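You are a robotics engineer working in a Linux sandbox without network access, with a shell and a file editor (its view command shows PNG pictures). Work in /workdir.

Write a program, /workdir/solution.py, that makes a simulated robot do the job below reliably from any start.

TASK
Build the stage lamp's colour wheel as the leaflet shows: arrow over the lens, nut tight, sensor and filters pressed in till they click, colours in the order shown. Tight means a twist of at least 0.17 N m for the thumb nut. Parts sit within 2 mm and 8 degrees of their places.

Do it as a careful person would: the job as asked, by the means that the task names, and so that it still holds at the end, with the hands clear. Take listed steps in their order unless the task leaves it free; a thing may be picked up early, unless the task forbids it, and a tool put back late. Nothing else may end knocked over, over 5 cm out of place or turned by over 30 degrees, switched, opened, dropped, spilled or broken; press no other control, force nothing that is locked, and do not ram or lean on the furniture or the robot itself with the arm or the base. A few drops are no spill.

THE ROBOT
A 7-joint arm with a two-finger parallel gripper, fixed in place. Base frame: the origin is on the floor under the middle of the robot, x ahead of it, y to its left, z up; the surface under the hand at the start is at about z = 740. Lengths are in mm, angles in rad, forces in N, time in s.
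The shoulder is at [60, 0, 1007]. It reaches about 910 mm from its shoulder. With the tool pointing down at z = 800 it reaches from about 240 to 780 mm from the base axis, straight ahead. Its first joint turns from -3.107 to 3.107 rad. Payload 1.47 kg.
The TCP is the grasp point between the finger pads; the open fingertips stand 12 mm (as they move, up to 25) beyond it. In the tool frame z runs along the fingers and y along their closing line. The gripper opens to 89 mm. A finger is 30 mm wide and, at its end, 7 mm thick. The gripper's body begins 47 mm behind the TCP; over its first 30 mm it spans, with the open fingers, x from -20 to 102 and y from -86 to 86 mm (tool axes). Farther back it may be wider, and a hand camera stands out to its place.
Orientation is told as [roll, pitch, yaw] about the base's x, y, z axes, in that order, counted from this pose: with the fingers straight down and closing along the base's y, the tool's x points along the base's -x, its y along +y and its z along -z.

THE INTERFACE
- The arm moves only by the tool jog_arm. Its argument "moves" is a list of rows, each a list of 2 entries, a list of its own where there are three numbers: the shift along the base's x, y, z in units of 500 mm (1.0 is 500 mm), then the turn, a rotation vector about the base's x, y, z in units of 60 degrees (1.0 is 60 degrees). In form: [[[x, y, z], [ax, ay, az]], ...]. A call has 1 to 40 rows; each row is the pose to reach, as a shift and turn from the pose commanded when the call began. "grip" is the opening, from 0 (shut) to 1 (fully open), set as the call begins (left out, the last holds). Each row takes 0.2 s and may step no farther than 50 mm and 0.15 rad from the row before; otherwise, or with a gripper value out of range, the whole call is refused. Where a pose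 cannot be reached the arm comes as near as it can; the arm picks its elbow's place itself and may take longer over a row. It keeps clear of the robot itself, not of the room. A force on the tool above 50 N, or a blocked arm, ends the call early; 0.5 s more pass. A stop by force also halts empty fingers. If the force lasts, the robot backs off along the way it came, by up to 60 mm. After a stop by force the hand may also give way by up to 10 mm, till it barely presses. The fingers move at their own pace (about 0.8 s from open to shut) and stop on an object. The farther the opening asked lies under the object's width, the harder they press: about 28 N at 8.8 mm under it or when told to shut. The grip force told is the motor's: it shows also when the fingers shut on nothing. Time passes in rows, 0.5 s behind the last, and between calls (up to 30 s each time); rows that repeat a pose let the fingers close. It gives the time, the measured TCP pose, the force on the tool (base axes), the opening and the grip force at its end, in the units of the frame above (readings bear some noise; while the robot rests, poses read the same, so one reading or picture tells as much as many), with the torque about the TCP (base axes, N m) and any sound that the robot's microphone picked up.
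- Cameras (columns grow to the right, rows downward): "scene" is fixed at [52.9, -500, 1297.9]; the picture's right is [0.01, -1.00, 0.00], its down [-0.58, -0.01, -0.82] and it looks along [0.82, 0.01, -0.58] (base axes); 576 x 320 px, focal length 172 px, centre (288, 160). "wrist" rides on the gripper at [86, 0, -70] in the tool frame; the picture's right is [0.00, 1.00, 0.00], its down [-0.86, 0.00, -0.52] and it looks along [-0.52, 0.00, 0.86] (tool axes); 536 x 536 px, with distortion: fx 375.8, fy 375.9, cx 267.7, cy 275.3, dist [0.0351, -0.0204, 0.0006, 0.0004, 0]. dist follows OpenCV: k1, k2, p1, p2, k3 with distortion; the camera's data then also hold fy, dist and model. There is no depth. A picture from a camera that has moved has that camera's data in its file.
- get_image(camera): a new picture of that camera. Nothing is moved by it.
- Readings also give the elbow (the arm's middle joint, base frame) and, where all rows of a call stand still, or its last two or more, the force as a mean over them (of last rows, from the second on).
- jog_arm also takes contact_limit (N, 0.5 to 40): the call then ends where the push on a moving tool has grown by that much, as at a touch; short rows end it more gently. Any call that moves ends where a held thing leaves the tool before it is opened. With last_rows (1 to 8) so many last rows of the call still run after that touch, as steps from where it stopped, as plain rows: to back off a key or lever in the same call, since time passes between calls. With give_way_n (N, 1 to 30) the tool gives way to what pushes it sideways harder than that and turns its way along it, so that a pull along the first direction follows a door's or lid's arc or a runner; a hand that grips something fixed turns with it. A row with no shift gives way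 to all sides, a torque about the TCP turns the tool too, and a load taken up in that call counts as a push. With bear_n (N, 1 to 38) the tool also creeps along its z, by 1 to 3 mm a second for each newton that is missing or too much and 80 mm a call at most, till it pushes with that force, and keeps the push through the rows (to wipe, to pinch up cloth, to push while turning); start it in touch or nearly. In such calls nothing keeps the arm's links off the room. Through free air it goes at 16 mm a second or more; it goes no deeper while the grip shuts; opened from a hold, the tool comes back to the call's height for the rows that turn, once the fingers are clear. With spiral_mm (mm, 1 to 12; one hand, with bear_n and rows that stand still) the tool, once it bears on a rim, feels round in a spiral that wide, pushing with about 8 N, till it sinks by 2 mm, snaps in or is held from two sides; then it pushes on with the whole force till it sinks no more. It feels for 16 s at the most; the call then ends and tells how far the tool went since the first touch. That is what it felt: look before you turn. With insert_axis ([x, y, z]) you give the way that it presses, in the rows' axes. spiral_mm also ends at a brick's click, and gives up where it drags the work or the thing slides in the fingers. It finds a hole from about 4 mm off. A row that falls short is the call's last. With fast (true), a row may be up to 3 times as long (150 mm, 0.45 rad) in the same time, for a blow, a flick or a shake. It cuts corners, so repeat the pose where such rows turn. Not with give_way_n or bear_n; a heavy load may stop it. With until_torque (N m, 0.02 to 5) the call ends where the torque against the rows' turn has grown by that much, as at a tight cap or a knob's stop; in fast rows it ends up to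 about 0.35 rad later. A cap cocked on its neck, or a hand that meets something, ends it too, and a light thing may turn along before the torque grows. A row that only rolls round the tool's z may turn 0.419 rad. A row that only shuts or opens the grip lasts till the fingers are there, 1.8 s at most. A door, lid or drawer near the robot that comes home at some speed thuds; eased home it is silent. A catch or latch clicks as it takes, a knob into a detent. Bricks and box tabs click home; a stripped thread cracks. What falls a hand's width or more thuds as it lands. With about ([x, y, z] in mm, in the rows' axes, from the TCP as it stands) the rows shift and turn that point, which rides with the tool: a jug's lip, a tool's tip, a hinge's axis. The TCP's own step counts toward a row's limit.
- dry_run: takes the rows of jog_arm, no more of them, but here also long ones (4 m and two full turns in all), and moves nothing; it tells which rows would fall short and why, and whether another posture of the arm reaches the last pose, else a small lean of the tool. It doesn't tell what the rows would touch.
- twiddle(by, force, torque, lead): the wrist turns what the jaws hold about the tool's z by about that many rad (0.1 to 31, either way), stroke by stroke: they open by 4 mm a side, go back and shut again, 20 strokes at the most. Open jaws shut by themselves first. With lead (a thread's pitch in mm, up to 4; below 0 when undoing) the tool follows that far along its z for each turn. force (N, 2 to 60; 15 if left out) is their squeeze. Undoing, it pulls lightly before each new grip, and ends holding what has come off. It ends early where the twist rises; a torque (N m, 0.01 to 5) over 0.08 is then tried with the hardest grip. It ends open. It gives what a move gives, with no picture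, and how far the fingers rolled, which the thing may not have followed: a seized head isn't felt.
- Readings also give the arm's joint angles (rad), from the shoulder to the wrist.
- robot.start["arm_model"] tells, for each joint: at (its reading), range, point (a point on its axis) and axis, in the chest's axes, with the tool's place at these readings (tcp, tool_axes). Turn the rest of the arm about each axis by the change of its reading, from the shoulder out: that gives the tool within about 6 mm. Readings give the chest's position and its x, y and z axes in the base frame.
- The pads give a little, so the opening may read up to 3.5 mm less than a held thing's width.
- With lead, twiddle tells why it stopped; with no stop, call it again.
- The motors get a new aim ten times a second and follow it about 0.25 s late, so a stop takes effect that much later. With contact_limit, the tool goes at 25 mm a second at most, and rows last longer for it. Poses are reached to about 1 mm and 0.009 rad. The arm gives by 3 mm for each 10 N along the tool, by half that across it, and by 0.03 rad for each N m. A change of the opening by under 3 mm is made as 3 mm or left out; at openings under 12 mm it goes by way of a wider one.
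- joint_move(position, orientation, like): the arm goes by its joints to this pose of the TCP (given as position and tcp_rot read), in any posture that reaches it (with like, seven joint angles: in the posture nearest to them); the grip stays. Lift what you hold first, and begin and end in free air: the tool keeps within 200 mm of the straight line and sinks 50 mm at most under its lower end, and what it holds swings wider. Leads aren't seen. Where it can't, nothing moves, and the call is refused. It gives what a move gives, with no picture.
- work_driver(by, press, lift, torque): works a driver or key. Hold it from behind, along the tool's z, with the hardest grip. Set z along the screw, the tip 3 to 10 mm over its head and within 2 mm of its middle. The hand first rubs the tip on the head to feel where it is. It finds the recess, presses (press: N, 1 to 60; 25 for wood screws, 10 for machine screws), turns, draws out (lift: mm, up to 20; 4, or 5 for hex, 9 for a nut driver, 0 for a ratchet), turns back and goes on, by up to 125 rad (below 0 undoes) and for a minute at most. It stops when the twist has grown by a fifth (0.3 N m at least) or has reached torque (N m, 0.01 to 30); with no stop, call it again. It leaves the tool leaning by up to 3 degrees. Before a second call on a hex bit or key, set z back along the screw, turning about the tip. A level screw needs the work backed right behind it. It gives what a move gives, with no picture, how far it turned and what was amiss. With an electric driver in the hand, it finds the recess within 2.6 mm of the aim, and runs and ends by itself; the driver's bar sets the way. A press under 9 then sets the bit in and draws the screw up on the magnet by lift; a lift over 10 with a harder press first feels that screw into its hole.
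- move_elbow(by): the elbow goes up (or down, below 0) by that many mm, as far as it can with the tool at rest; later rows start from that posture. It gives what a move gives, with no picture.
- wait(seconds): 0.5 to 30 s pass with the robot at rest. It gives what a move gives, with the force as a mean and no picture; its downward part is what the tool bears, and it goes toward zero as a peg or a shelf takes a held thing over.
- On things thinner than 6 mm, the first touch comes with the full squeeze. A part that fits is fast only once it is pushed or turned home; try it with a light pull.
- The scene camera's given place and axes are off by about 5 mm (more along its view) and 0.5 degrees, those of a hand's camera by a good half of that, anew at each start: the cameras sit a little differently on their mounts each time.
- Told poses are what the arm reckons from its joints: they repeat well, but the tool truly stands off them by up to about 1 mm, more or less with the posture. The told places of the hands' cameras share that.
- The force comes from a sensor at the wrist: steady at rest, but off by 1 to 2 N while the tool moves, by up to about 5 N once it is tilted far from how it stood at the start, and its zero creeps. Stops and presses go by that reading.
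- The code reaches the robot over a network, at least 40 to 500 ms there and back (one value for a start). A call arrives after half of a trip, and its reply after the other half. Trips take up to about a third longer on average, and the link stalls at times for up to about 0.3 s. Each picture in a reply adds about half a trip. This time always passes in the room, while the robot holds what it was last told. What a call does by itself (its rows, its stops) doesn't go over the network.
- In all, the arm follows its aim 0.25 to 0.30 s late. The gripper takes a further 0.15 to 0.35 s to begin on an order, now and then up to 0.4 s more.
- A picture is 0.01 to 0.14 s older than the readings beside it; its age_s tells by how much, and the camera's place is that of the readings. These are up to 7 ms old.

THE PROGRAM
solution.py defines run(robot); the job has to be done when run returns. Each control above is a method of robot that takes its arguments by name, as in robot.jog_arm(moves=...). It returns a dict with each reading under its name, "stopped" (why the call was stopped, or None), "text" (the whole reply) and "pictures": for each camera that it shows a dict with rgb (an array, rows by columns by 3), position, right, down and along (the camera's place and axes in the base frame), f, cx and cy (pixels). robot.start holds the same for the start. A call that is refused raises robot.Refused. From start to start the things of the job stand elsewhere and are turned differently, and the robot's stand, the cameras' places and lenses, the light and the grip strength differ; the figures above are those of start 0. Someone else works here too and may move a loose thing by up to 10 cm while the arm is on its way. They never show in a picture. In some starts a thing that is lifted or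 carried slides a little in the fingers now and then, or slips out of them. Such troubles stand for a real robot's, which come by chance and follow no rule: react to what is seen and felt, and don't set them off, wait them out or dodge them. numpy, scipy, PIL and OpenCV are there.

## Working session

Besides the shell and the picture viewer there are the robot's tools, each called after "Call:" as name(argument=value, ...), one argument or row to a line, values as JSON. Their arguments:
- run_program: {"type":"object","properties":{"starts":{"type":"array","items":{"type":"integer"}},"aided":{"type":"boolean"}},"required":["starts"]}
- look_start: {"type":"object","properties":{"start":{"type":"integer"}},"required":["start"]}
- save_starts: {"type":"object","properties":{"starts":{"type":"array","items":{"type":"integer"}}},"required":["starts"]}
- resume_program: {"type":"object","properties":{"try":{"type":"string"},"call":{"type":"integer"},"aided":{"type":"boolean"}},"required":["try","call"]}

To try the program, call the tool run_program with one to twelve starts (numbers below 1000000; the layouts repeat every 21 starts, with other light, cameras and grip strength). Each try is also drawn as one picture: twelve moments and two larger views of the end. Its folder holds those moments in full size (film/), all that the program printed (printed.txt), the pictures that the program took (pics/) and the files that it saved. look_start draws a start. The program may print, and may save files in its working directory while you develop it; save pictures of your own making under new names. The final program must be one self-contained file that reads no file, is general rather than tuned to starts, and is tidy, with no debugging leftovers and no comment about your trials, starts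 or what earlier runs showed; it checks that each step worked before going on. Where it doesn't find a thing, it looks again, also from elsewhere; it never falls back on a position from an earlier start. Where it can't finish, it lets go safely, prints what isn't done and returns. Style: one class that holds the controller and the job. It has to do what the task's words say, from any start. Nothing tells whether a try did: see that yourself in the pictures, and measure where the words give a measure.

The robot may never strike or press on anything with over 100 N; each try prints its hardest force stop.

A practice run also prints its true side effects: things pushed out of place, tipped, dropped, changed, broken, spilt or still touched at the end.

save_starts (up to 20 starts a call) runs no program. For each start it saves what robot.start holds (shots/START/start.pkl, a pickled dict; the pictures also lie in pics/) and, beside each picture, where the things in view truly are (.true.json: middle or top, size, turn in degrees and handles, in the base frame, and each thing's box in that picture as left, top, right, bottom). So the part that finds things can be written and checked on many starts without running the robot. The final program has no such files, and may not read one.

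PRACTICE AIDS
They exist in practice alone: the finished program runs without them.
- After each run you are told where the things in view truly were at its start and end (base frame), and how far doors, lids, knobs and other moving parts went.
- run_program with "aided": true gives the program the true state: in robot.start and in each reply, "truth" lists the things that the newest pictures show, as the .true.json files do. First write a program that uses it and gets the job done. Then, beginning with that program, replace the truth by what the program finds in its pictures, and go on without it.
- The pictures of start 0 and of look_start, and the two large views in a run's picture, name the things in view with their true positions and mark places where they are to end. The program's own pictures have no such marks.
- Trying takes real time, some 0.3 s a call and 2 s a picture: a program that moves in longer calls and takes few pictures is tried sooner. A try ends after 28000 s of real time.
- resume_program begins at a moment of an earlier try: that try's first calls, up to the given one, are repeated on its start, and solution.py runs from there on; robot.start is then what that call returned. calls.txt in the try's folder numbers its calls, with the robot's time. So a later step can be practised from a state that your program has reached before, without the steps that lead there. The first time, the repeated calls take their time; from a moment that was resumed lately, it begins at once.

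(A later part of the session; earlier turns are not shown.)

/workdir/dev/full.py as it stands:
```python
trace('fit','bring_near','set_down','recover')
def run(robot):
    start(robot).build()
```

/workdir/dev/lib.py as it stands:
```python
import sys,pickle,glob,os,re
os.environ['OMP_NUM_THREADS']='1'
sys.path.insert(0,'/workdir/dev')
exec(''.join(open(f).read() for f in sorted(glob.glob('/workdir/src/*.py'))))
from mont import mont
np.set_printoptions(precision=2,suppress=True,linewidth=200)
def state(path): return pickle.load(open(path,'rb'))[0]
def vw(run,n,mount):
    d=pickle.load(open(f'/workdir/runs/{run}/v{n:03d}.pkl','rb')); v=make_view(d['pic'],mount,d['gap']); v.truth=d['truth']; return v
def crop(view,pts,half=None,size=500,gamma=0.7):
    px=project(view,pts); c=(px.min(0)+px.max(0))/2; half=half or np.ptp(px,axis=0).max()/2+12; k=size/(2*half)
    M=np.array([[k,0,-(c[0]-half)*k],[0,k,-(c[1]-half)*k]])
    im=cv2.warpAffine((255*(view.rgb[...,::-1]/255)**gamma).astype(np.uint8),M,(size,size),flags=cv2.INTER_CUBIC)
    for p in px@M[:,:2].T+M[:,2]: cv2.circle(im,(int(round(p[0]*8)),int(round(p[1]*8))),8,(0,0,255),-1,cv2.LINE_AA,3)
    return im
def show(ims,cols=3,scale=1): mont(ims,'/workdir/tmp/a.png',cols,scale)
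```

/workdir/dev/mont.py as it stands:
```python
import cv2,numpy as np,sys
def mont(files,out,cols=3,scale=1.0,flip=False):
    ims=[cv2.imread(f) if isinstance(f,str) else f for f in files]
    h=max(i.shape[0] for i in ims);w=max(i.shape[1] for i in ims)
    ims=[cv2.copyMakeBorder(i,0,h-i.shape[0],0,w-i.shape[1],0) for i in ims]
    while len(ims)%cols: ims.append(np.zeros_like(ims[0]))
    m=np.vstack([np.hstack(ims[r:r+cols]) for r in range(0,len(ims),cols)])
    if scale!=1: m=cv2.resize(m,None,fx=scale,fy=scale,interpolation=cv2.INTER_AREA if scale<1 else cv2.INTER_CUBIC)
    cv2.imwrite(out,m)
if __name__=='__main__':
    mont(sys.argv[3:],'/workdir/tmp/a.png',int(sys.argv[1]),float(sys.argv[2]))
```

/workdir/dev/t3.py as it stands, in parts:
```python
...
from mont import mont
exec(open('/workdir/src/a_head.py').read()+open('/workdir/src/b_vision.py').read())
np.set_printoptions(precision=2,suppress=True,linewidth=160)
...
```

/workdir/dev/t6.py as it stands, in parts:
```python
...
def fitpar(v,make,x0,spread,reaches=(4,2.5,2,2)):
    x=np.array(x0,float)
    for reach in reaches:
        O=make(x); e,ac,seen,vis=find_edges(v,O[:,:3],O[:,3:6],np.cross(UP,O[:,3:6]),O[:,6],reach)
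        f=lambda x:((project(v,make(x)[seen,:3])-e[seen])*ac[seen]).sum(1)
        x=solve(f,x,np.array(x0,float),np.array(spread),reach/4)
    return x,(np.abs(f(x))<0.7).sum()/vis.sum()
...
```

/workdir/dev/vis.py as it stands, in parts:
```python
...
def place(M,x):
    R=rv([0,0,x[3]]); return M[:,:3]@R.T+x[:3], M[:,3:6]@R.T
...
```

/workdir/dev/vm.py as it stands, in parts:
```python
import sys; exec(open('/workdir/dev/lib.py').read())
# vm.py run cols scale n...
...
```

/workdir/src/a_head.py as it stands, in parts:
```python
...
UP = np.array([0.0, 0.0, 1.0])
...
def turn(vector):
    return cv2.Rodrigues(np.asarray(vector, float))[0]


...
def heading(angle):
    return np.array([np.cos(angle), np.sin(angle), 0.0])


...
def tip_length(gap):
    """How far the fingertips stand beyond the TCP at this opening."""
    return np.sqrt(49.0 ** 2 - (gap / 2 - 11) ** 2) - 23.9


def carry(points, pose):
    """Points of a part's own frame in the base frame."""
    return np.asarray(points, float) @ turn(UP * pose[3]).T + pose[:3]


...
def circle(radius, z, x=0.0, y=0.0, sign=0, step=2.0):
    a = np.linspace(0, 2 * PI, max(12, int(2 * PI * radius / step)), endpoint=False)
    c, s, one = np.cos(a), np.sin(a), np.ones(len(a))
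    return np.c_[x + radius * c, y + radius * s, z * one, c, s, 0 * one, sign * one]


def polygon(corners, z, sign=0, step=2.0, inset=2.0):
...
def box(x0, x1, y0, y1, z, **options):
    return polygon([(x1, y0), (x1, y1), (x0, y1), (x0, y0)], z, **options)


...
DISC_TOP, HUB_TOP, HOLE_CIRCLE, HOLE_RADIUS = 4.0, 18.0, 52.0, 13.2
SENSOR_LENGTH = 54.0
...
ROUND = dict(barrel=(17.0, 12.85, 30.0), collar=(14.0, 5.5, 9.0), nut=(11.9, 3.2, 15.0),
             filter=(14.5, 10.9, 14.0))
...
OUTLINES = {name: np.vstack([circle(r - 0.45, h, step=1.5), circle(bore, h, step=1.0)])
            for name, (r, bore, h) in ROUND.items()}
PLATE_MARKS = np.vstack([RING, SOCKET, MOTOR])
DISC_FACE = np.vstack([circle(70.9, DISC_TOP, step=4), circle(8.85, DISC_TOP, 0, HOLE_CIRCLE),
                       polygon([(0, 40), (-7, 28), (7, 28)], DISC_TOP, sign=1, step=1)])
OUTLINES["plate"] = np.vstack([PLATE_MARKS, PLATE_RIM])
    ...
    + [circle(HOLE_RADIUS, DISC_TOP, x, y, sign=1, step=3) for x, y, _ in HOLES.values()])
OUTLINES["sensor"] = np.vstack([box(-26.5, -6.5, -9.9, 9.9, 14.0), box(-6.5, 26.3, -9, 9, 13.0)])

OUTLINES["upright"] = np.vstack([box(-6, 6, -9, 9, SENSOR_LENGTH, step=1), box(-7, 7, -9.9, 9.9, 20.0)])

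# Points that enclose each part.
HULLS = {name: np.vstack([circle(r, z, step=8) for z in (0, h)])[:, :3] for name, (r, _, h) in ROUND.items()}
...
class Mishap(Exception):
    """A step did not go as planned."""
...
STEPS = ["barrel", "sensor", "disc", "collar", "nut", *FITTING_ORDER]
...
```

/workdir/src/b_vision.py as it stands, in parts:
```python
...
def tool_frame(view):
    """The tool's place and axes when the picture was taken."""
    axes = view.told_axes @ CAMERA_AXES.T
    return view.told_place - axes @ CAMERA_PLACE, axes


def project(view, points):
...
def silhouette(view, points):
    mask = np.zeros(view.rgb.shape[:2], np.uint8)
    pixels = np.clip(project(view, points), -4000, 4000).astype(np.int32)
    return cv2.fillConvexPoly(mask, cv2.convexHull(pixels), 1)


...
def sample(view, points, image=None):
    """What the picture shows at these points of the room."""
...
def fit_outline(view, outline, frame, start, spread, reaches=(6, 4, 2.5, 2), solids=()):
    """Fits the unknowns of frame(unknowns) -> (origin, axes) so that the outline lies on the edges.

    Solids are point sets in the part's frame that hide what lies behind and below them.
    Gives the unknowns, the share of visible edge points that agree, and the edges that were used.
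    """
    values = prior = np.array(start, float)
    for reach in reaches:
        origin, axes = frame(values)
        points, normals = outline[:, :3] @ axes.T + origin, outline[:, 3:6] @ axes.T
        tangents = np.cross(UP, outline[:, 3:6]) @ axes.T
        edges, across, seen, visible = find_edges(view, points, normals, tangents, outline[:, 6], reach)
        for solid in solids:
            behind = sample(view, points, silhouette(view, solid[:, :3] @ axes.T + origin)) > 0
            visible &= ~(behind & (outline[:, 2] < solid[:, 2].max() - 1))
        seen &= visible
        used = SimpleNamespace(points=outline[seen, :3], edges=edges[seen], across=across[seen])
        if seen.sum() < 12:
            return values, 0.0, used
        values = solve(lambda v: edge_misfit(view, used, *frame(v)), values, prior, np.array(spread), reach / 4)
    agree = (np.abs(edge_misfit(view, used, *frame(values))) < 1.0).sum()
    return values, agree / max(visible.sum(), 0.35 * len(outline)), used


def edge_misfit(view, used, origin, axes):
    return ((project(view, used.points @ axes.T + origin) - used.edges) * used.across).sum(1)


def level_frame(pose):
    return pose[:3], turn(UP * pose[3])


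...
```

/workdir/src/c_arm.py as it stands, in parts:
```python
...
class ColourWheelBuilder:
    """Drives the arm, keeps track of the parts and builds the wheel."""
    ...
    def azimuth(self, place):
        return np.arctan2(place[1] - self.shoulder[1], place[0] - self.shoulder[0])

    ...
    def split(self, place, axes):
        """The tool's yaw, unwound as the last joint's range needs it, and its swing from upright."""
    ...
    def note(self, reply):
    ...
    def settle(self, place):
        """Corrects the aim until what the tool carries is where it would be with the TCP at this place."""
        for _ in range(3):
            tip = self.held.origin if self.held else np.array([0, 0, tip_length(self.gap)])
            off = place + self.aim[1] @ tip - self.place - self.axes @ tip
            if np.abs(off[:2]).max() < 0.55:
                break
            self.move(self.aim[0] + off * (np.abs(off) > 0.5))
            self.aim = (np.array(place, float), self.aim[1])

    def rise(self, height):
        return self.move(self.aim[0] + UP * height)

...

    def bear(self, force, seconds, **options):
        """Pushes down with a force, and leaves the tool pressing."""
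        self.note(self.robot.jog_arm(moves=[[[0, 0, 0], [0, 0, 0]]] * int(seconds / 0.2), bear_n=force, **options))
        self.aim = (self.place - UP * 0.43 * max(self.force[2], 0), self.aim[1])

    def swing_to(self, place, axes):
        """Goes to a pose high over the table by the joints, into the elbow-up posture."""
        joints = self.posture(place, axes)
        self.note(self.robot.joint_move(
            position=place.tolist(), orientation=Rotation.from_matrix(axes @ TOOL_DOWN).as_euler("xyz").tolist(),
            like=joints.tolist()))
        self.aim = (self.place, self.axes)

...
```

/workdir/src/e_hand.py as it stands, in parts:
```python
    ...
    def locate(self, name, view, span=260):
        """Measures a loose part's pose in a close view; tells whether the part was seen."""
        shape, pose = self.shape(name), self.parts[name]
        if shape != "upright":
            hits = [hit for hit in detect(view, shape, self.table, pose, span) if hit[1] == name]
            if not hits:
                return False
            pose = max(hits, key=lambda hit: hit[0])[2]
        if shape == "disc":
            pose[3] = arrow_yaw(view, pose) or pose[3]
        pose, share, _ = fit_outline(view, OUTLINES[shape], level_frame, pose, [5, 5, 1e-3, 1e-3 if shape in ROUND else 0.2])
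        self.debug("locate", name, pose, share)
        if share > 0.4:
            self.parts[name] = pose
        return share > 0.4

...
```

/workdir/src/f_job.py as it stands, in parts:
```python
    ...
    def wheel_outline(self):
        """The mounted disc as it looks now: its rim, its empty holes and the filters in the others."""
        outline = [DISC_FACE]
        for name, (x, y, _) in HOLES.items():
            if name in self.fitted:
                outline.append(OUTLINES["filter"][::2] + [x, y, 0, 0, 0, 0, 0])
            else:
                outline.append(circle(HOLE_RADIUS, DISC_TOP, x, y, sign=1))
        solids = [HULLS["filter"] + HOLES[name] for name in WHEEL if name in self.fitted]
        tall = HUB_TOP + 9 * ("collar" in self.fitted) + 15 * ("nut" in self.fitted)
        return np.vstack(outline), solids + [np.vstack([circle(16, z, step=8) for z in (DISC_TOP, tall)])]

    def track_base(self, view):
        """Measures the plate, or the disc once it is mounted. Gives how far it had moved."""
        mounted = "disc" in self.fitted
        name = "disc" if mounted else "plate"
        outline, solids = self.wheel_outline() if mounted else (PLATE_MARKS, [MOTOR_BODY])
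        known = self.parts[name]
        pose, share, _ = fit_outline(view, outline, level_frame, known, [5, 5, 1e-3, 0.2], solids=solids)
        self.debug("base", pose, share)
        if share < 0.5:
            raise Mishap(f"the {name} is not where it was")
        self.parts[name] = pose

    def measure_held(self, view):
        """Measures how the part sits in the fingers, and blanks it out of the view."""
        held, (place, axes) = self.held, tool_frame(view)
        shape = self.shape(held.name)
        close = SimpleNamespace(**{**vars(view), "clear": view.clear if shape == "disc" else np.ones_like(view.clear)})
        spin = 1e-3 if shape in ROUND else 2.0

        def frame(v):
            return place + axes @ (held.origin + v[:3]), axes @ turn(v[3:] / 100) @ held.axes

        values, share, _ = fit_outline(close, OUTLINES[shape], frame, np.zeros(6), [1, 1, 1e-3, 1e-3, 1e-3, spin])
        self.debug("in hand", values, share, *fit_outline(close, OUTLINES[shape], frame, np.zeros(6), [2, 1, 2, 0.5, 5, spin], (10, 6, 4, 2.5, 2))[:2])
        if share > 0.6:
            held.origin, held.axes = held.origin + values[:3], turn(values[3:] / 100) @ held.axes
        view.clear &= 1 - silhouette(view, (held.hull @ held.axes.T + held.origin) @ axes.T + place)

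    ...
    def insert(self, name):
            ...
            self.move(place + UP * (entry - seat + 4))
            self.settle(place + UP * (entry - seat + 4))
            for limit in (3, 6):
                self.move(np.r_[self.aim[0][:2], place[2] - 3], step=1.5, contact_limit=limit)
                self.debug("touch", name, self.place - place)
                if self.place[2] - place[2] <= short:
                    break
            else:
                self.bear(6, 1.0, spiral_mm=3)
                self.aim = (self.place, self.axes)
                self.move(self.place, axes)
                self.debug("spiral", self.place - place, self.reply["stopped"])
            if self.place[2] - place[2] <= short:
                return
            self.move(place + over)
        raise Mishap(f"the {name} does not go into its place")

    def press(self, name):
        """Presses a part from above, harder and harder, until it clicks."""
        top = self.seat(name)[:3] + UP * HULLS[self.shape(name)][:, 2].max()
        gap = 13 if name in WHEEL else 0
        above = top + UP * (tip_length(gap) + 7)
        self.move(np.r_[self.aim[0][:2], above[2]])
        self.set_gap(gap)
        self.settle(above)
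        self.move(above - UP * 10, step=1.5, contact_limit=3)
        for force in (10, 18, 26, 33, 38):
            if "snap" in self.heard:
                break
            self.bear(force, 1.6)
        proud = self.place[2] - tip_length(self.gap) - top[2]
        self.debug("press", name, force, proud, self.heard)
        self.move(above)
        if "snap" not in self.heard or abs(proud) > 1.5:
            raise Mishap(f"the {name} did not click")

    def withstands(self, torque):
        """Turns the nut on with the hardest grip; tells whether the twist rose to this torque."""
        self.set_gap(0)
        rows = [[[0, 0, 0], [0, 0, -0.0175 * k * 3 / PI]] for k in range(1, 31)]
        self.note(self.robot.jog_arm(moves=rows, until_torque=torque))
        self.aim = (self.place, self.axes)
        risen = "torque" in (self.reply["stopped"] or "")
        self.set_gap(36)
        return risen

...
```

View /workdir/runs/015_start2/film.png

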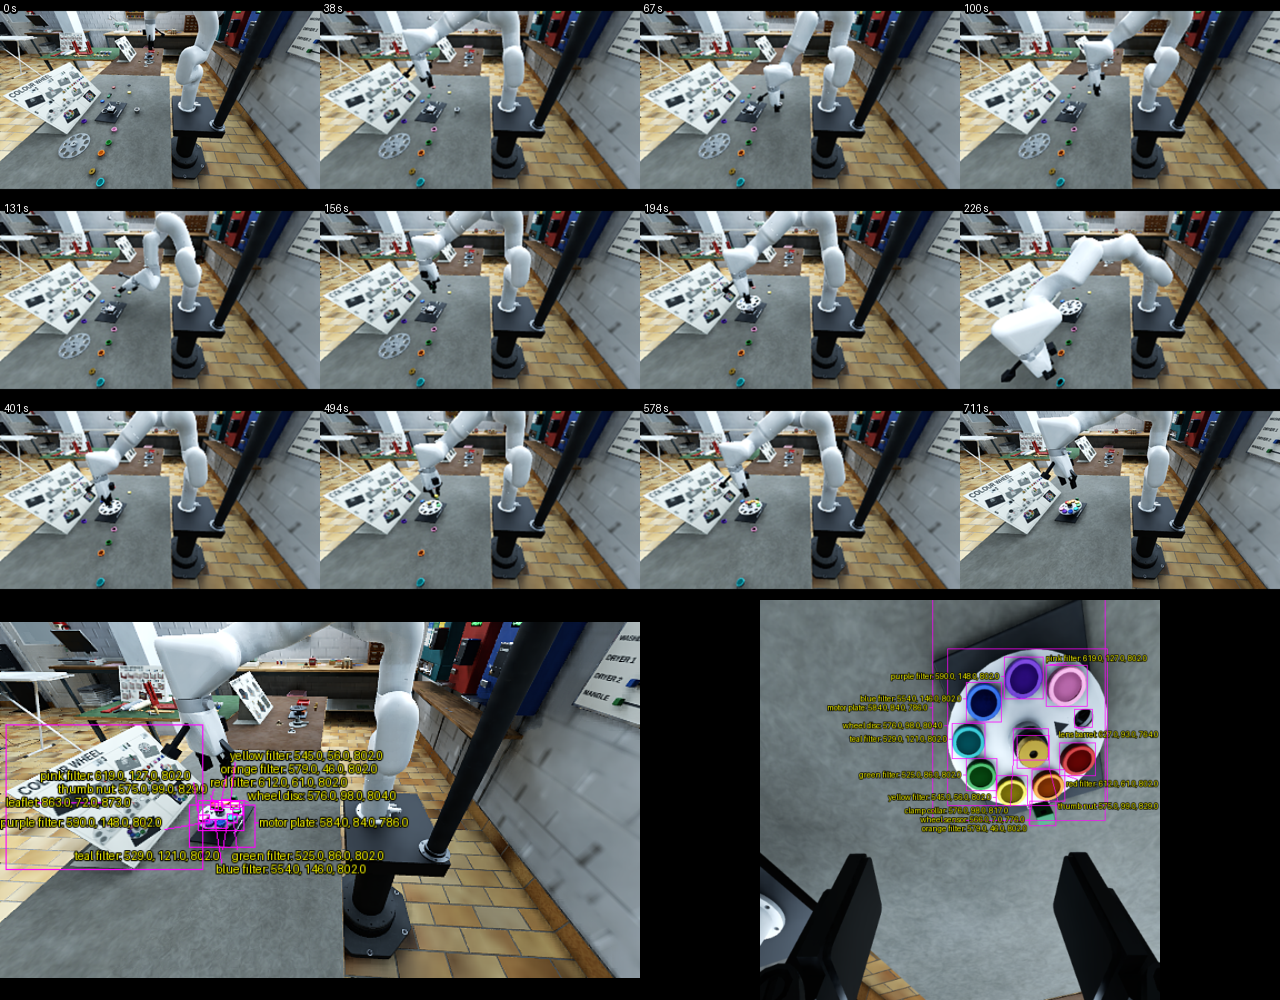

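```bash
cd /workdir && sed -n '/^#175 /,/^#190 /p;/^#340 /,/^#349 /p;/^#366 /,/^#374 /p' runs/015_start2/log.txt | grep jog | sed -E 's/stopped in row ([0-9]+).{10,130}\{.stopped[^}]*\}/STOP/; s/q\[[^]]*\]//' | cut -c1-200;  ls -l --time-style=full-iso runs/015_start2/v*.pkl | awk '{print $7,$9}' | sed -n '1p;$p'
```

```text
#175 416s jog_a1  p[525.0, 84.5, 881.9] r[0.0, -0.004, 1.82] F[-0.6, -0.2, 0.1] gap 28.4/22.5    
#176 417s jog_a2  p[525.2, 84.5, 833.8] r[-0.002, -0.004, 1.822] F[-0.6, -0.1, -0.1] gap 28.4/22.7    
#177 419s jog_a8 {'contact_limit': 3} p[525.0, 85.3, 828.6] r[-0.002, -0.005, 1.822] F[-0.5, 1.5, 0.3] gap 28.4/23.3  STOP 
#178 420s jog_a5 {'contact_limit': 6} p[525.1, 85.1, 827.2] r[-0.001, -0.004, 1.821] F[-1.1, 1.0, 1.0] gap 28.4/23.1  STOP 
#179 422s jog_a1 {'grip': 0.39} p[525.1, 84.0, 827.4] r[-0.001, -0.004, 1.821] F[-0.6, -0.1, 0.6] gap 34.9/0.0    
#180 422s jog_a1  p[524.2, 84.1, 840.7] r[-0.001, -0.004, 1.821] F[-0.7, 0.0, 0.2] gap 34.9/0.0    
#181 424s jog_a1 {'grip': 0.15} p[524.2, 84.1, 840.7] r[-0.001, -0.004, 1.821] F[-0.8, 0.0, 0.2] gap 13.6/0.0    
#182 424s jog_a1  p[525.1, 85.3, 840.5] r[-0.001, -0.004, 1.821] F[-0.6, -0.1, 0.5] gap 13.6/0.0    
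#183 425s jog_a1  p[525.3, 84.1, 840.5] r[-0.002, -0.003, 1.821] F[-0.6, -0.2, 0.4] gap 13.6/0.1    
#184 426s jog_a1  p[524.2, 85.4, 840.6] r[-0.002, -0.003, 1.822] F[-0.6, -0.2, 0.3] gap 13.6/0.0    
#185 428s jog_a7 {'contact_limit': 3} p[524.5, 85.4, 834.9] r[-0.002, -0.003, 1.821] F[-0.9, -0.2, 1.1] gap 13.6/0.3  STOP 
#186 430s jog_a8 {'bear_n': 10} p[524.8, 85.4, 834.7] r[-0.002, -0.005, 1.822] F[-5.0, 0.5, 9.8] gap 14.0/0.6    
#187 433s jog_a8 {'bear_n': 18} p[528.3, 85.7, 834.1] r[-0.011, -0.004, 1.826] F[-4.5, 0.1, 20.0] gap 14.0/0.3    
#188 435s jog_a8 {'bear_n': 26} p[529.1, 86.2, 833.4] r[-0.01, 0.002, 1.825] F[-4.8, 0.0, 23.3] gap 14.0/0.8   {'heard': 'snap'} 
#189 436s jog_a1  p[519.8, 83.5, 835.6] r[-0.002, 0.002, 1.826] F[-0.8, 0.0, 0.2] gap 13.6/0.0    
#190 437s jog_a2 {'grip': 0.8} p[520.2, 83.3, 890.6] r[-0.003, 0.002, 1.824] F[-0.7, 0.0, 0.2] gap 71.3/0.1    
#340 628s jog_a1 {'grip': 0.4} p[589.6, 146.8, 827.8] r[-0.005, -0.003, 2.869] F[-1.3, -0.2, 0.0] gap 34.9/0.0    
#341 629s jog_a1  p[589.5, 146.7, 840.8] r[-0.005, -0.005, 2.869] F[-1.2, -0.1, 0.0] gap 34.9/0.0    
#342 630s jog_a1 {'grip': 0.15} p[589.5, 146.7, 840.9] r[-0.004, -0.005, 2.869] F[-1.1, -0.1, -0.2] gap 12.7/0.0    
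#343 632s jog_a7 {'contact_limit': 3} p[590.3, 146.9, 834.7] r[-0.004, -0.005, 2.869] F[-1.0, -0.2, 0.4] gap 12.7/0.1  STOP 
#344 634s jog_a8 {'bear_n': 10} p[590.5, 147.3, 834.5] r[-0.005, -0.002, 2.869] F[-4.0, -1.0, 9.6] gap 12.7/0.1    
#345 636s jog_a8 {'bear_n': 18} p[590.4, 147.6, 834.4] r[-0.004, -0.002, 2.869] F[-8.6, -2.5, 18.2] gap 13.6/1.4    
#346 638s jog_a8 {'bear_n': 26} p[590.6, 147.7, 834.3] r[-0.004, -0.002, 2.869] F[-12.3, -3.6, 25.0] gap 14.0/3.2    
#347 641s jog_a8 {'bear_n': 33} p[591.8, 147.6, 833.0] r[-0.003, -0.002, 2.866] F[-15.0, -3.2, 34.4] gap 8.4/0.0   {'heard': 'snap'} 
#348 643s jog_a1  p[587.2, 146.4, 834.1] r[-0.003, -0.005, 2.866] F[-0.9, -0.1, -0.1] gap 13.6/0.1    
#349 644s jog_a2 {'grip': 0.8} p[587.5, 146.1, 890.1] r[-0.005, -0.004, 2.866] F[-1.3, -0.3, -0.2] gap 70.8/0.2    
#366 663s jog_a1 {'grip': 0.39} p[554.3, 144.3, 827.3] r[-0.007, -0.004, -2.721] F[-1.0, -0.2, 0.1] gap 34.4/0.0    
#367 664s jog_a1  p[554.8, 144.5, 840.7] r[-0.007, -0.004, -2.721] F[-1.0, -0.1, 0.0] gap 34.4/0.0    
#368 665s jog_a1 {'grip': 0.15} p[554.9, 144.5, 840.7] r[-0.007, -0.004, -2.721] F[-1.0, 0.0, -0.1] gap 13.6/0.1    
#369 667s jog_a7 {'contact_limit': 3} p[554.3, 144.3, 835.0] r[-0.007, -0.004, -2.721] F[-1.3, -0.1, 0.9] gap 13.2/0.0  STOP 
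#370 669s jog_a8 {'bear_n': 10} p[554.5, 144.5, 834.8] r[-0.007, -0.004, -2.721] F[-5.7, -1.2, 9.4] gap 13.2/0.0    
#371 672s jog_a8 {'bear_n': 18} p[554.6, 144.4, 834.6] r[-0.007, -0.004, -2.721] F[-10.5, -2.7, 18.8] gap 13.6/1.2    
#372 674s jog_a8 {'bear_n': 26} p[554.8, 144.2, 834.5] r[-0.007, -0.004, -2.721] F[-13.8, -3.9, 26.0] gap 14.0/1.5    
#373 676s jog_a8 {'bear_n': 33} p[555.6, 144.0, 833.1] r[0.0, -0.004, -2.723] F[-17.4, -6.3, 35.6] gap 8.8/2.0   {'heard': 'snap'} 
#374 677s jog_a1  p[552.4, 145.7, 837.0] r[-0.003, -0.003, -2.723] F[-0.9, -0.1, 0.0] gap 13.6/0.1    
04:54:07.248243397 runs/015_start2/v163.pkl
05:00:42.566165462 runs/015_start2/v399.pkl
```

```bash
cd /workdir && cat > dev/t5.py <<'E'
exec(open('/workdir/dev/lib.py').read())
st=state('runs/015_start2/state_green.pkl'); m=st['mount']; R='015_start2'; ims=[]
b=ColourWheelBuilder.__new__(ColourWheelBuilder); b.__dict__.update(st)
for n,k in ((174,5),(202,6),(263,7),(335,10)):
    b.fitted=STEPS[:k]; O,S=b.wheel_outline()
    v=vw(R,n,m); p,a=tool_frame(v); v.clear&=1-silhouette(v,(HULLS['filter']*[1,1,-1]+[0,0,31])@a.T+p)
    p,s,u=fit_outline(v,O,level_frame,st['parts']['disc'],[5,5,1e-3,0.1],solids=S); print(p,s)
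    e=edge_misfit(v,u,*level_frame(p))
    im=np.ascontiguousarray(cv2.resize(v.rgb[...,::-1],None,fx=1.5,fy=1.5,interpolation=cv2.INTER_CUBIC))
    for q,ee in zip(project(v,carry(u.points,p)),e): cv2.circle(im,tuple(int(x) for x in (q+0.5)*1.5*8-4),10,(0,255,0) if abs(ee)<1 else (0,0,255),-1,cv2.LINE_AA,3)
    ims.append(im[:640])
show(ims,2)
E
python3 dev/t5.py
```

```text
[575.14  97.42 794.88   4.61] 0.5063938618925832
[575.08  98.09 794.88   4.61] 0.4730077120822622
[575.15  96.96 794.88   4.6 ] 0.6203208556149733
[575.14  97.21 794.88   4.6 ] 0.6202247191011236
```

View /workdir/tmp/a.png

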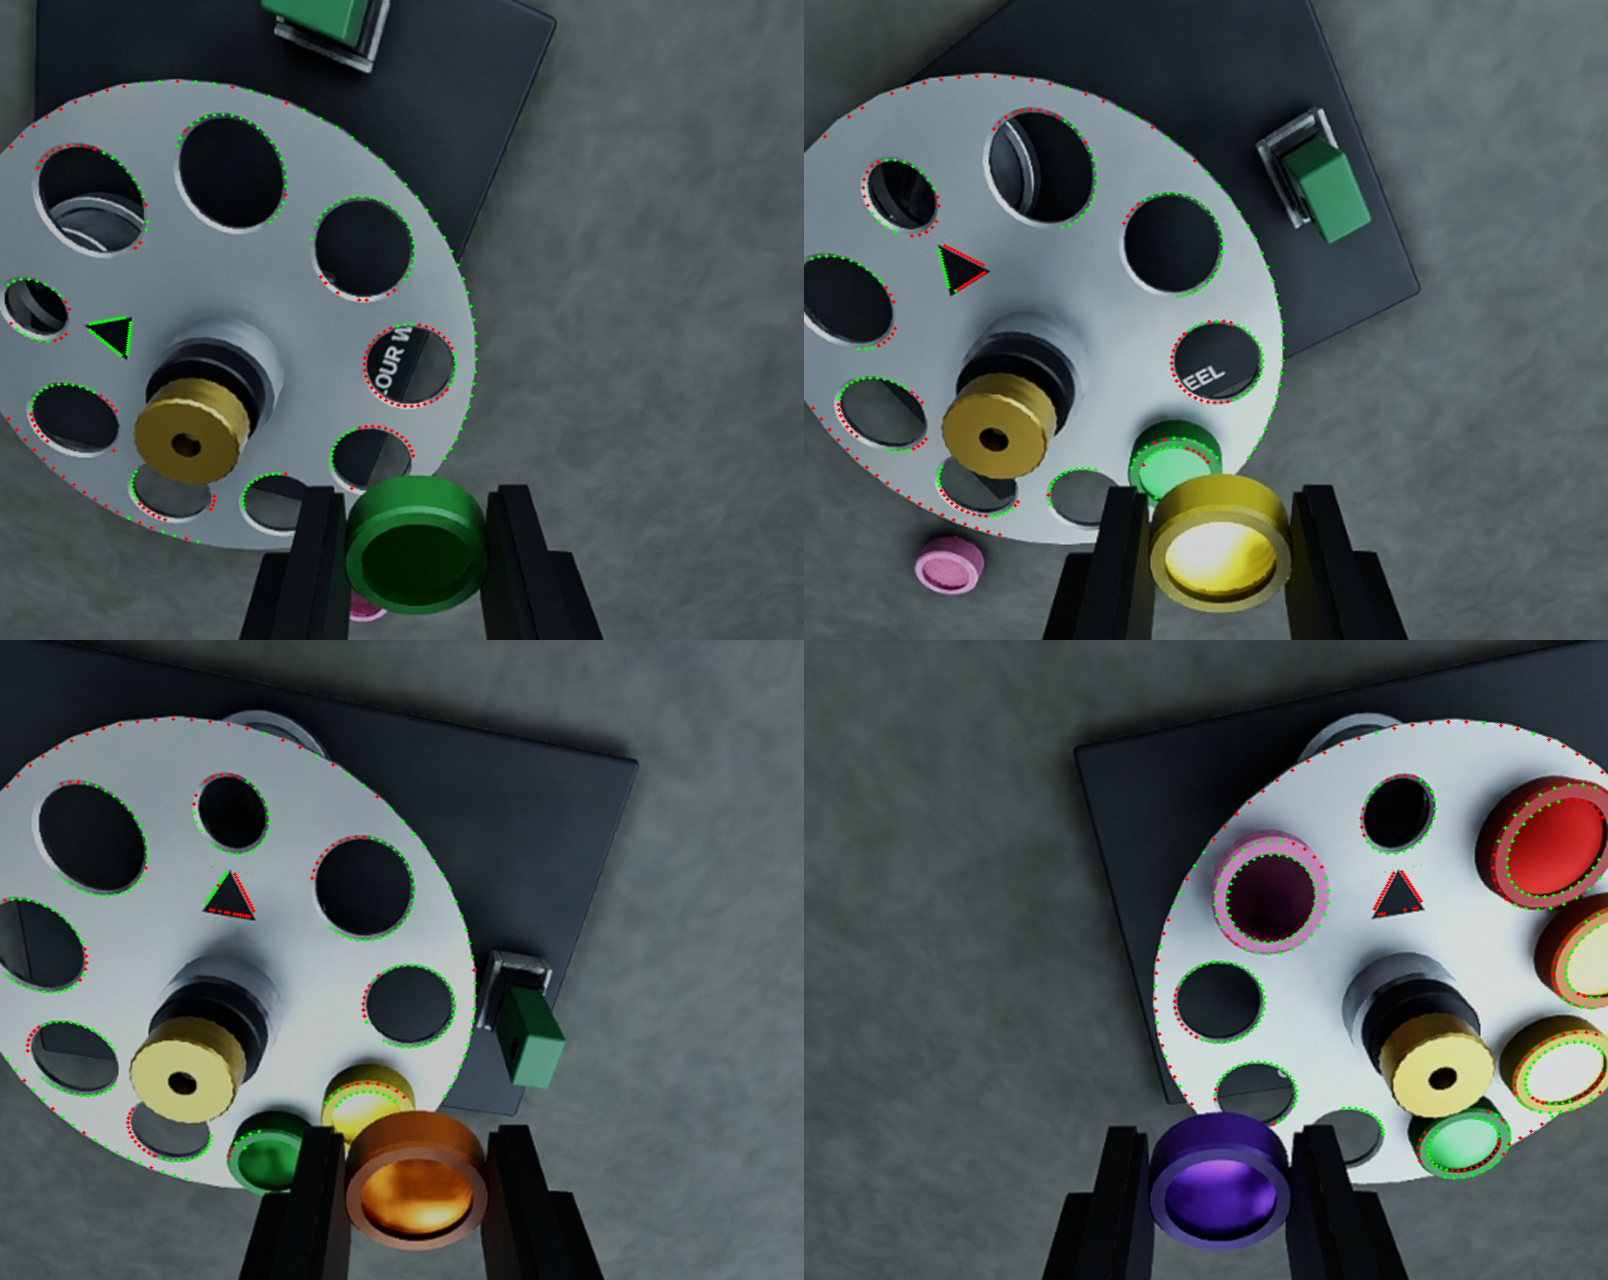

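```bash
cd /workdir && cat > dev/t5.py <<'E'
exec(open('/workdir/dev/lib.py').read())
st=state('runs/015_start2/state_green.pkl'); m=st['mount']; R='015_start2'; ims=[]
b=ColourWheelBuilder.__new__(ColourWheelBuilder); b.__dict__.update(st)
rim=circle(70.9,4,step=1.5,sign=-1)
for n,k in ((174,5),(202,6),(221,6),(263,7),(289,8),(314,9),(335,10),(359,11),(385,12)):
    b.fitted=STEPS[:k]; O,S=b.wheel_outline()
    v=vw(R,n,m); p,a=tool_frame(v); v.clear&=1-silhouette(v,(HULLS['filter']*[1,1,-1]+[0,0,31])@a.T+p)
    p,s,u=fit_outline(v,O,level_frame,st['parts']['disc'],[5,5,1e-3,0.1],solids=S)
    q,s2,u=fit_outline(v,rim,level_frame,p,[5,5,1e-3,1e-4],(3,2),solids=S); e=edge_misfit(v,u,*level_frame(q))
    A=polygon([(0,40),(-7,28),(7,28)],4,sign=1,step=.5); 
    r,s3,u=fit_outline(v,A,level_frame,q,[1e-4,1e-4,1e-4,0.1],(3,2),solids=S); ea=edge_misfit(v,u,*level_frame(r))
    base=u.points[:,1]<28.01
    nut,s4,_=fit_outline(v,OUTLINES['nut'],level_frame,np.r_[p[:2],p[2]+27,0],[5,5,1e-4,1e-4],(3,2))
    print(n,p[:2],round(np.degrees(p[3]),2),'rim',q[:2],round(s2,2),round(np.median(e),2),'arrow',round(np.degrees(r[3]),2),round(s3,2),'base %.2f side %.2f'%(np.median(ea[base]),np.median(ea[~base])),'nut',nut[:2])
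E
python3 dev/t5.py 2>&1 | grep -v Warn
```

```text
  return _methods._mean(a, axis=axis, dtype=dtype,
  ret = ret.dtype.type(ret / rcount)
174 [575.14  97.42] 264.33 rim [575.53  97.24] 0.75 -0.32 arrow 264.47 0.34 base -1.25 side 0.92 nut [575.3  98.1]
202 [575.08  98.09] 264.22 rim [575.58  97.99] 0.69 -0.38 arrow 263.69 0.33 base nan side 0.03 nut [574.91  98.98]
221 [575.02  97.77] 264.13 rim [575.57  97.64] 0.71 -0.41 arrow 263.65 0.33 base nan side 0.02 nut [574.94  98.63]
263 [575.15  96.96] 263.81 rim [575.51  96.96] 0.74 -0.41 arrow 262.75 0.33 base nan side 0.01 nut [574.63  97.62]
289 [575.23  97.63] 263.83 rim [575.59  97.68] 0.79 -0.24 arrow 264.97 0.33 base nan side -0.03 nut [574.63  97.97]
314 [575.18  97.38] 263.88 rim [575.6   97.46] 0.8 -0.24 arrow 263.31 0.01 base nan side 1.85 nut [574.6   97.79]
335 [575.14  97.21] 263.83 rim [575.58  97.47] 0.88 -0.17 arrow 264.58 0.33 base nan side 0.02 nut [574.44  97.43]
359 [575.2   97.46] 263.79 rim [575.43  97.8 ] 0.91 -0.15 arrow 263.73 0.33 base -2.27 side 0.00 nut [574.72  97.59]
385 [575.61  97.6 ] 263.65 rim [575.75  97.97] 0.89 -0.14 arrow 262.39 0.82 base -1.00 side 0.64 nut [575.39  97.64]
```

```bash
cd /workdir && cat > dev/t5.py <<'E'
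exec(open('/workdir/dev/lib.py').read())
exec(open('/workdir/dev/t6.py').read().split("ims=[]\n")[1].split("def disc")[0])
st=state('runs/015_start2/state_green.pkl'); m=st['mount']; R='015_start2'; ims=[]
b=ColourWheelBuilder.__new__(ColourWheelBuilder); b.__dict__.update(st)
def tri(x,p):
    c=np.array([(x[3],x[0]),(x[3]-x[2],x[1]),(x[3]+x[2],x[1])]); O=[]
    for a,bb in zip(c,np.roll(c,-1,0)):
        d=(bb-a)/np.linalg.norm(bb-a); O+=[[*(a+(bb-a)*t),4,d[1],-d[0],0,1] for t in np.linspace(.15,.85,15)]
    O=np.array(O); A=turn(UP*p[3]); O[:,:3]=O[:,:3]@A.T+p[:3]; O[:,3:6]=O[:,3:6]@A.T; return O
for n,k in ((174,5),(202,6),(263,7),(289,8),(314,9),(335,10),(359,11),(385,12)):
    b.fitted=STEPS[:k]; O,S=b.wheel_outline()
    v=vw(R,n,m); p,a=tool_frame(v); v.clear&=1-silhouette(v,(HULLS['filter']*[1,1,-1]+[0,0,31])@a.T+p)
    p,s,u=fit_outline(v,O,level_frame,st['parts']['disc'],[5,5,1e-3,0.1],solids=S)
    q,s2,u=fit_outline(v,circle(70.75,4,step=1.5,sign=-1),level_frame,p,[5,5,1e-3,1e-4],(3,2),solids=S)
    print(n,*fitpar(v,lambda x:tri(x,q),[40,27.5,7.5,0],[3,3,3,3]))
# upright sensor geometry
st=state('runs/013_start2/state_sensor.pkl'); m=st['mount']
pose=np.r_[carry([92,0,9],st['parts']['plate']),st['parts']['plate'][3]]
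for n in (81,90):
    v=vw('013_start2',n,m); ims.append(crop(v,carry(OUTLINES['upright'][:,:3],pose),size=520))
v=vw('013_start2',66,m); ims.append(crop(v,carry(OUTLINES['upright'][:,:3],np.array([549.2,-79.4,739.7,-0.16])),size=520))
v=vw('013_start2',73,m); h=st['held']; p,a=tool_frame(v); ims.append(crop(v,(OUTLINES['upright'][:,:3]@h.axes.T+h.origin)@a.T+p,half=90,size=520))
for n,pose in ((42,[678.2,-95.73,739.68,1.6]),(52,[608.04,-101.01,739.68,2.95])):
    v=vw('013_start2',n,m); ims.append(crop(v,carry(OUTLINES['sensor'][:,:3],np.array(pose)),size=520))
show(ims)
E
python3 dev/t5.py 2>&1 | grep -v Warn
```

```text
174 [39.3  27.54  6.82 -0.42] 1.0
202 [38.78 26.97  6.86 -0.54] 1.0
263 [38.52 26.63  6.88 -0.26] 1.0
289 [38.46 26.6   6.89  0.24] 1.0
314 [38.42 26.58  6.86 -0.04] 1.0
335 [38.41 26.52  6.93  0.5 ] 1.0
359 [38.86 27.02  6.9   0.82] 1.0
385 [39.5  27.67  6.88  0.82] 1.0
```

View /workdir/tmp/a.png

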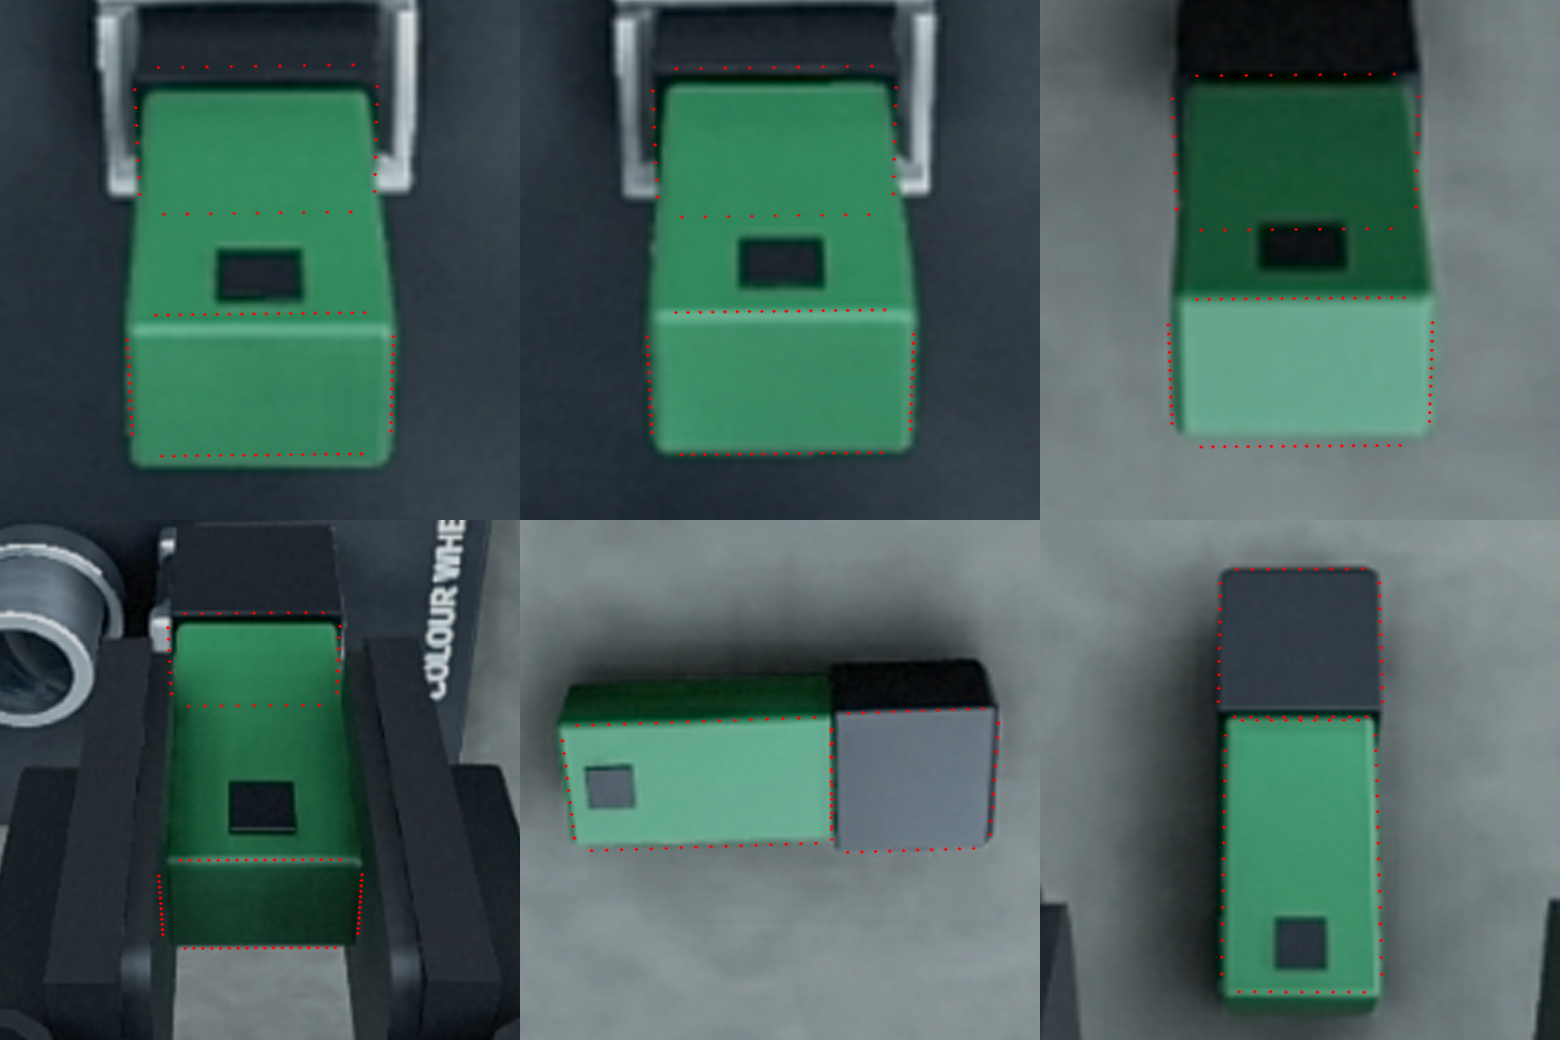

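```bash
cd /workdir && cat > dev/t5.py <<'E'
exec(open('/workdir/dev/lib.py').read())
st=state('runs/015_start2/state_green.pkl'); m=st['mount']; R='015_start2'; ims=[]
pose=np.r_[carry([92,0,9],st['parts']['plate']),st['parts']['plate'][3]]
for f in sorted(glob.glob(f'runs/{R}/v*.pkl')):
    n=int(f[-7:-4]); v=vw(R,n,m); loc=(v.place-pose[:3])@turn(UP*pose[3]); px=project(v,carry([[0,0,45]],pose))[0]
    if loc[0]<-30 and 20<px.min() and px.max()<500 and sample(v,carry([[0,0,45]],pose),v.clear)[0] and loc[2]<300: ims.append(crop(v,carry([[0,0,54],[0,0,20]],pose),half=50,size=400,gamma=.5)); print(n,loc)
show(ims[:4],4)
E
python3 dev/t5.py; ls runs | head -8; ls runs/00[1-4]*/ | head -60; ls tmp
```

```text
163 [-110.26   79.04  230.17]
263 [-55.35  80.86 196.24]
279 [-55.89  90.01 203.22]
289 [-115.96   85.26  194.86]
303 [-123.04   88.24  203.04]
002_start1
003_start0
004_start0
005_start0
006_start0
007_start1
007_start2
007_start3
runs/002_start1/:
pics

runs/003_start0/:
calls.txt
film
film.png
leaf0.pkl
leaf0.png
leaf1.pkl
leaf1.png
leaf2.pkl
leaf2.png
leaf3.pkl
leaf3.png
leaf4.pkl
leaf4.png
leaf5.pkl
leaf5.png
pics
printed.txt
solution.py

runs/004_start0/:
barrel0.pkl
barrel0.png
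barrel1.pkl
barrel1.png
calls.txt
collar0.pkl
collar0.png
collar1.pkl
collar1.png
disc0.pkl
disc0.png
disc1.pkl
disc1.png
film
film.png
filter0.pkl
filter0.png
filter1.pkl
filter1.png
leaf0.pkl
leaf0.png
leaf1.pkl
leaf1.png
leaf2.pkl
leaf2.png
leaf3.pkl
leaf3.png
leaf4.pkl
leaf4.png
leaf5.pkl
leaf5.png
leaf6.pkl
leaf6.png
leaf7.pkl
leaf7.png
leaf8.pkl
a.png
b.png
mounts.pkl
```

View /workdir/tmp/a.png

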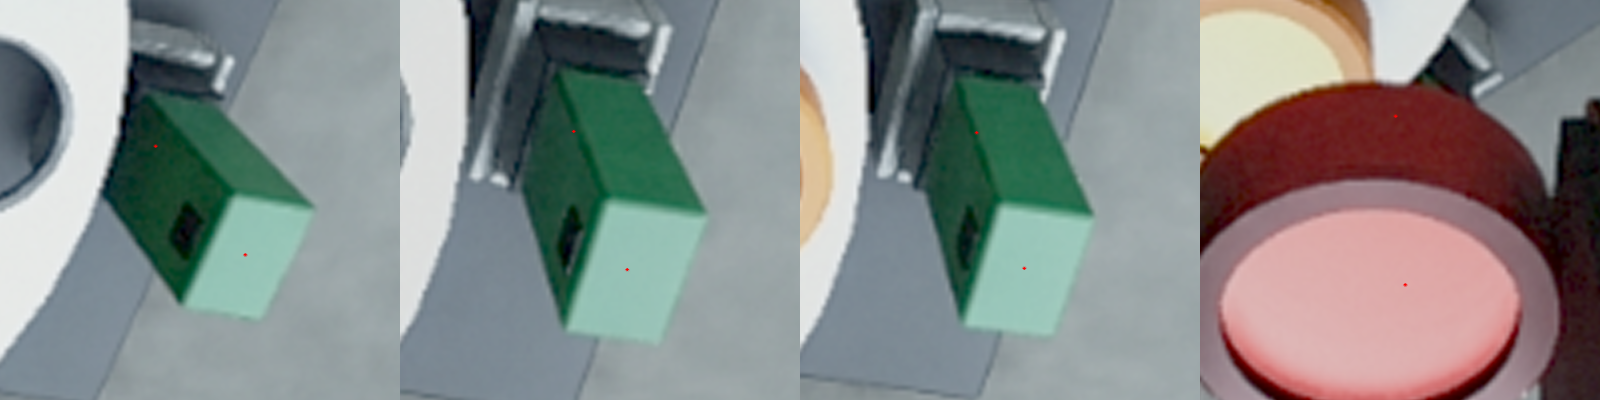

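```bash
cd /workdir && python3 - <<'E'
p='src/a_head.py'; s=open(p).read()
s=s.replace('''DISC_FACE = np.vstack([circle(70.9, DISC_TOP, step=4), circle(8.85, DISC_TOP, 0, HOLE_CIRCLE),
                       polygon([(0, 40), (-7, 28), (7, 28)], DISC_TOP, sign=1, step=1)])''','''DISC_FACE = np.vstack([circle(70.8, DISC_TOP, step=3), circle(8.85, DISC_TOP, 0, HOLE_CIRCLE, step=3),
                       polygon([(0, 39), (-6.9, 27), (6.9, 27)], DISC_TOP + 0.8, sign=1, step=1)])''')
s=s.replace('''OUTLINES["upright"] = np.vstack([box(-6, 6, -9, 9, SENSOR_LENGTH, step=1), box(-7, 7, -9.9, 9.9, 20.0)])
''','''OUTLINES["upright"] = box(-5.7, 5.7, -8.7, 8.7, SENSOR_LENGTH - 0.2, step=0.7)

# The lower edges, which show only on the side that faces the camera.
SIDES = {name: circle(r - 0.3, DISC_TOP if name == "filter" else 0.3, step=1) for name, (r, _, _) in ROUND.items()}
SIDES["upright"] = np.vstack([box(-5.9, 5.9, -8.9, 8.9, 20.3, step=0.7), box(-6.8, 6.8, -9.8, 9.8, 0.3, step=1)])
''')
s=s.replace('''box(-26.5, -6.5, -9.9, 9.9, 14.0), box(-6.5, 26.3, -9, 9, 13.0)''','''box(-26.7, -7, -9.8, 9.8, 14.0), box(-6.8, 26.7, -8.8, 8.8, 12.6)''')
open(p,'w').write(s)

p='src/b_vision.py'; s=open(p).read()
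s=s.replace("*frame(values))) < 1.0).sum()","*frame(values))) < 1.2).sum()")
s=s.replace('''def edge_misfit(''','''def with_sides(view, shape, origin, axes):
    """A shape's outline together with those of its lower edges that face the camera."""
    if shape not in SIDES:
        return OUTLINES[shape]
    sides, towards = SIDES[shape], (view.place - origin) @ axes
    return np.vstack([OUTLINES[shape], sides[sides[:, 3:5] @ towards[:2] > 0.55 * np.linalg.norm(towards[:2])]])


def edge_misfit(''')
open(p,'w').write(s)

p='src/c_arm.py'; s=open(p).read()
s=s.replace('''        for _ in range(3):
            tip =''','''        for _ in range(2):
            tip =''').replace("np.abs(off[:2]).max() < 0.55","np.abs(off[:2]).max() < 0.65").replace("off * (np.abs(off) > 0.5))","off * (np.abs(off) > 0.6))")
a=s.index("    def bear("); b=s.index("    def swing_to(")
s=s[:a]+'''    def nudge(self, shift, count, **options):
        """Shifts the aim in even rows, for moves in contact, where the tool stands off its aim."""
        rows = [[(np.array(shift) * k / count / 500).tolist(), [0, 0, 0]] for k in range(1, count + 1)]
        self.note(self.robot.jog_arm(moves=rows, **options))
        self.aim = (self.place, self.axes)

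'''+s[b:]
open(p,'w').write(s)

p='src/f_job.py'; s=open(p).read()
s=s.replace("circle(HOLE_RADIUS, DISC_TOP, x, y, sign=1))","circle(HOLE_RADIUS, DISC_TOP, x, y, sign=1, step=3))").replace("if share < 0.5:\n            raise Mishap(f\"the {name} is not","if share < 0.4:\n            raise Mishap(f\"the {name} is not")
s=s.replace('''                self.bear(6, 1.0, spiral_mm=3)
                self.aim = (self.place, self.axes)
''','''                self.nudge([0, 0, 0], 5, bear_n=6, spiral_mm=3)
''')
a=s.index("        for force in (10, 18"); b=s.index("    def withstands(")
s=s[:a]+'''        idle, inward, leant, force = self.force, -heading(self.azimuth(top)), np.zeros(3), 0
        while "snap" not in self.heard and force < 38:
            # The arm's give would push the fingers outwards as the force grows.
            shift = 1.3 * inward + 0.2 * (self.force - idle) * [1, 1, 0]
            force, leant = min(force + 6.5, 38), leant + shift
            self.nudge(shift, 5, bear_n=force)
        if "snap" not in self.heard:
            self.nudge(-3 * UP, 3)
        proud = self.place[2] - tip_length(self.gap) - top[2]
        self.debug("press", name, force, proud, self.heard, leant, self.force)
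        self.nudge(UP * 0.6 * force - leant, 3)
        self.rise(12)
        if "snap" not in self.heard or abs(proud) > 2:
            raise Mishap(f"the {name} did not click")

'''+s[b:]
a=s.index("        values, share, _ = fit_outline(close"); b=s.index("        view.clear &= 1 - silhouette")
s=s[:a]+'''        outline = with_sides(view, shape, *frame(np.zeros(6)))
        values, share, _ = fit_outline(close, outline, frame, np.zeros(6), [1, 1, 1e-3, 1e-3, 1e-3, spin], (4, 2.5, 2))
        self.debug("in hand", values[:2], round(share, 2))
        if share < 0.6 or np.abs(values).max() > 1.5:
            fits = [fit_outline(close, outline, frame, [x, 0, z, 0, 0, 0], [2, 1, 2, 0.5, 5, spin], (10, 6, 4, 2.5, 2))
                    for x, z in ((0, 0), (4, 0), (-4, 0), (0, 4), (8, 0), (-8, 0), (0, 8))]
            values, share, _ = max(fits, key=lambda f: f[1])
            self.debug("SLID", values, share)
        if share < 0.55:
            raise Mishap(f"the {held.name} sits askew in the fingers")
        held.origin, held.axes = held.origin + values[:3], turn(values[3:] / 100) @ held.axes
'''+s[b:]
open(p,'w').write(s)

p='src/e_hand.py'; s=open(p).read()
s=s.replace('''        pose, share, _ = fit_outline(view, OUTLINES[shape], level_frame, pose, [5,''','''        outline = with_sides(view, shape, *level_frame(pose)) if shape == "upright" else OUTLINES[shape]
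        pose, share, _ = fit_outline(view, outline, level_frame, pose, [5,''')
open(p,'w').write(s)
E
./mk.sh dev/full.py
```

```text
(no output)
```

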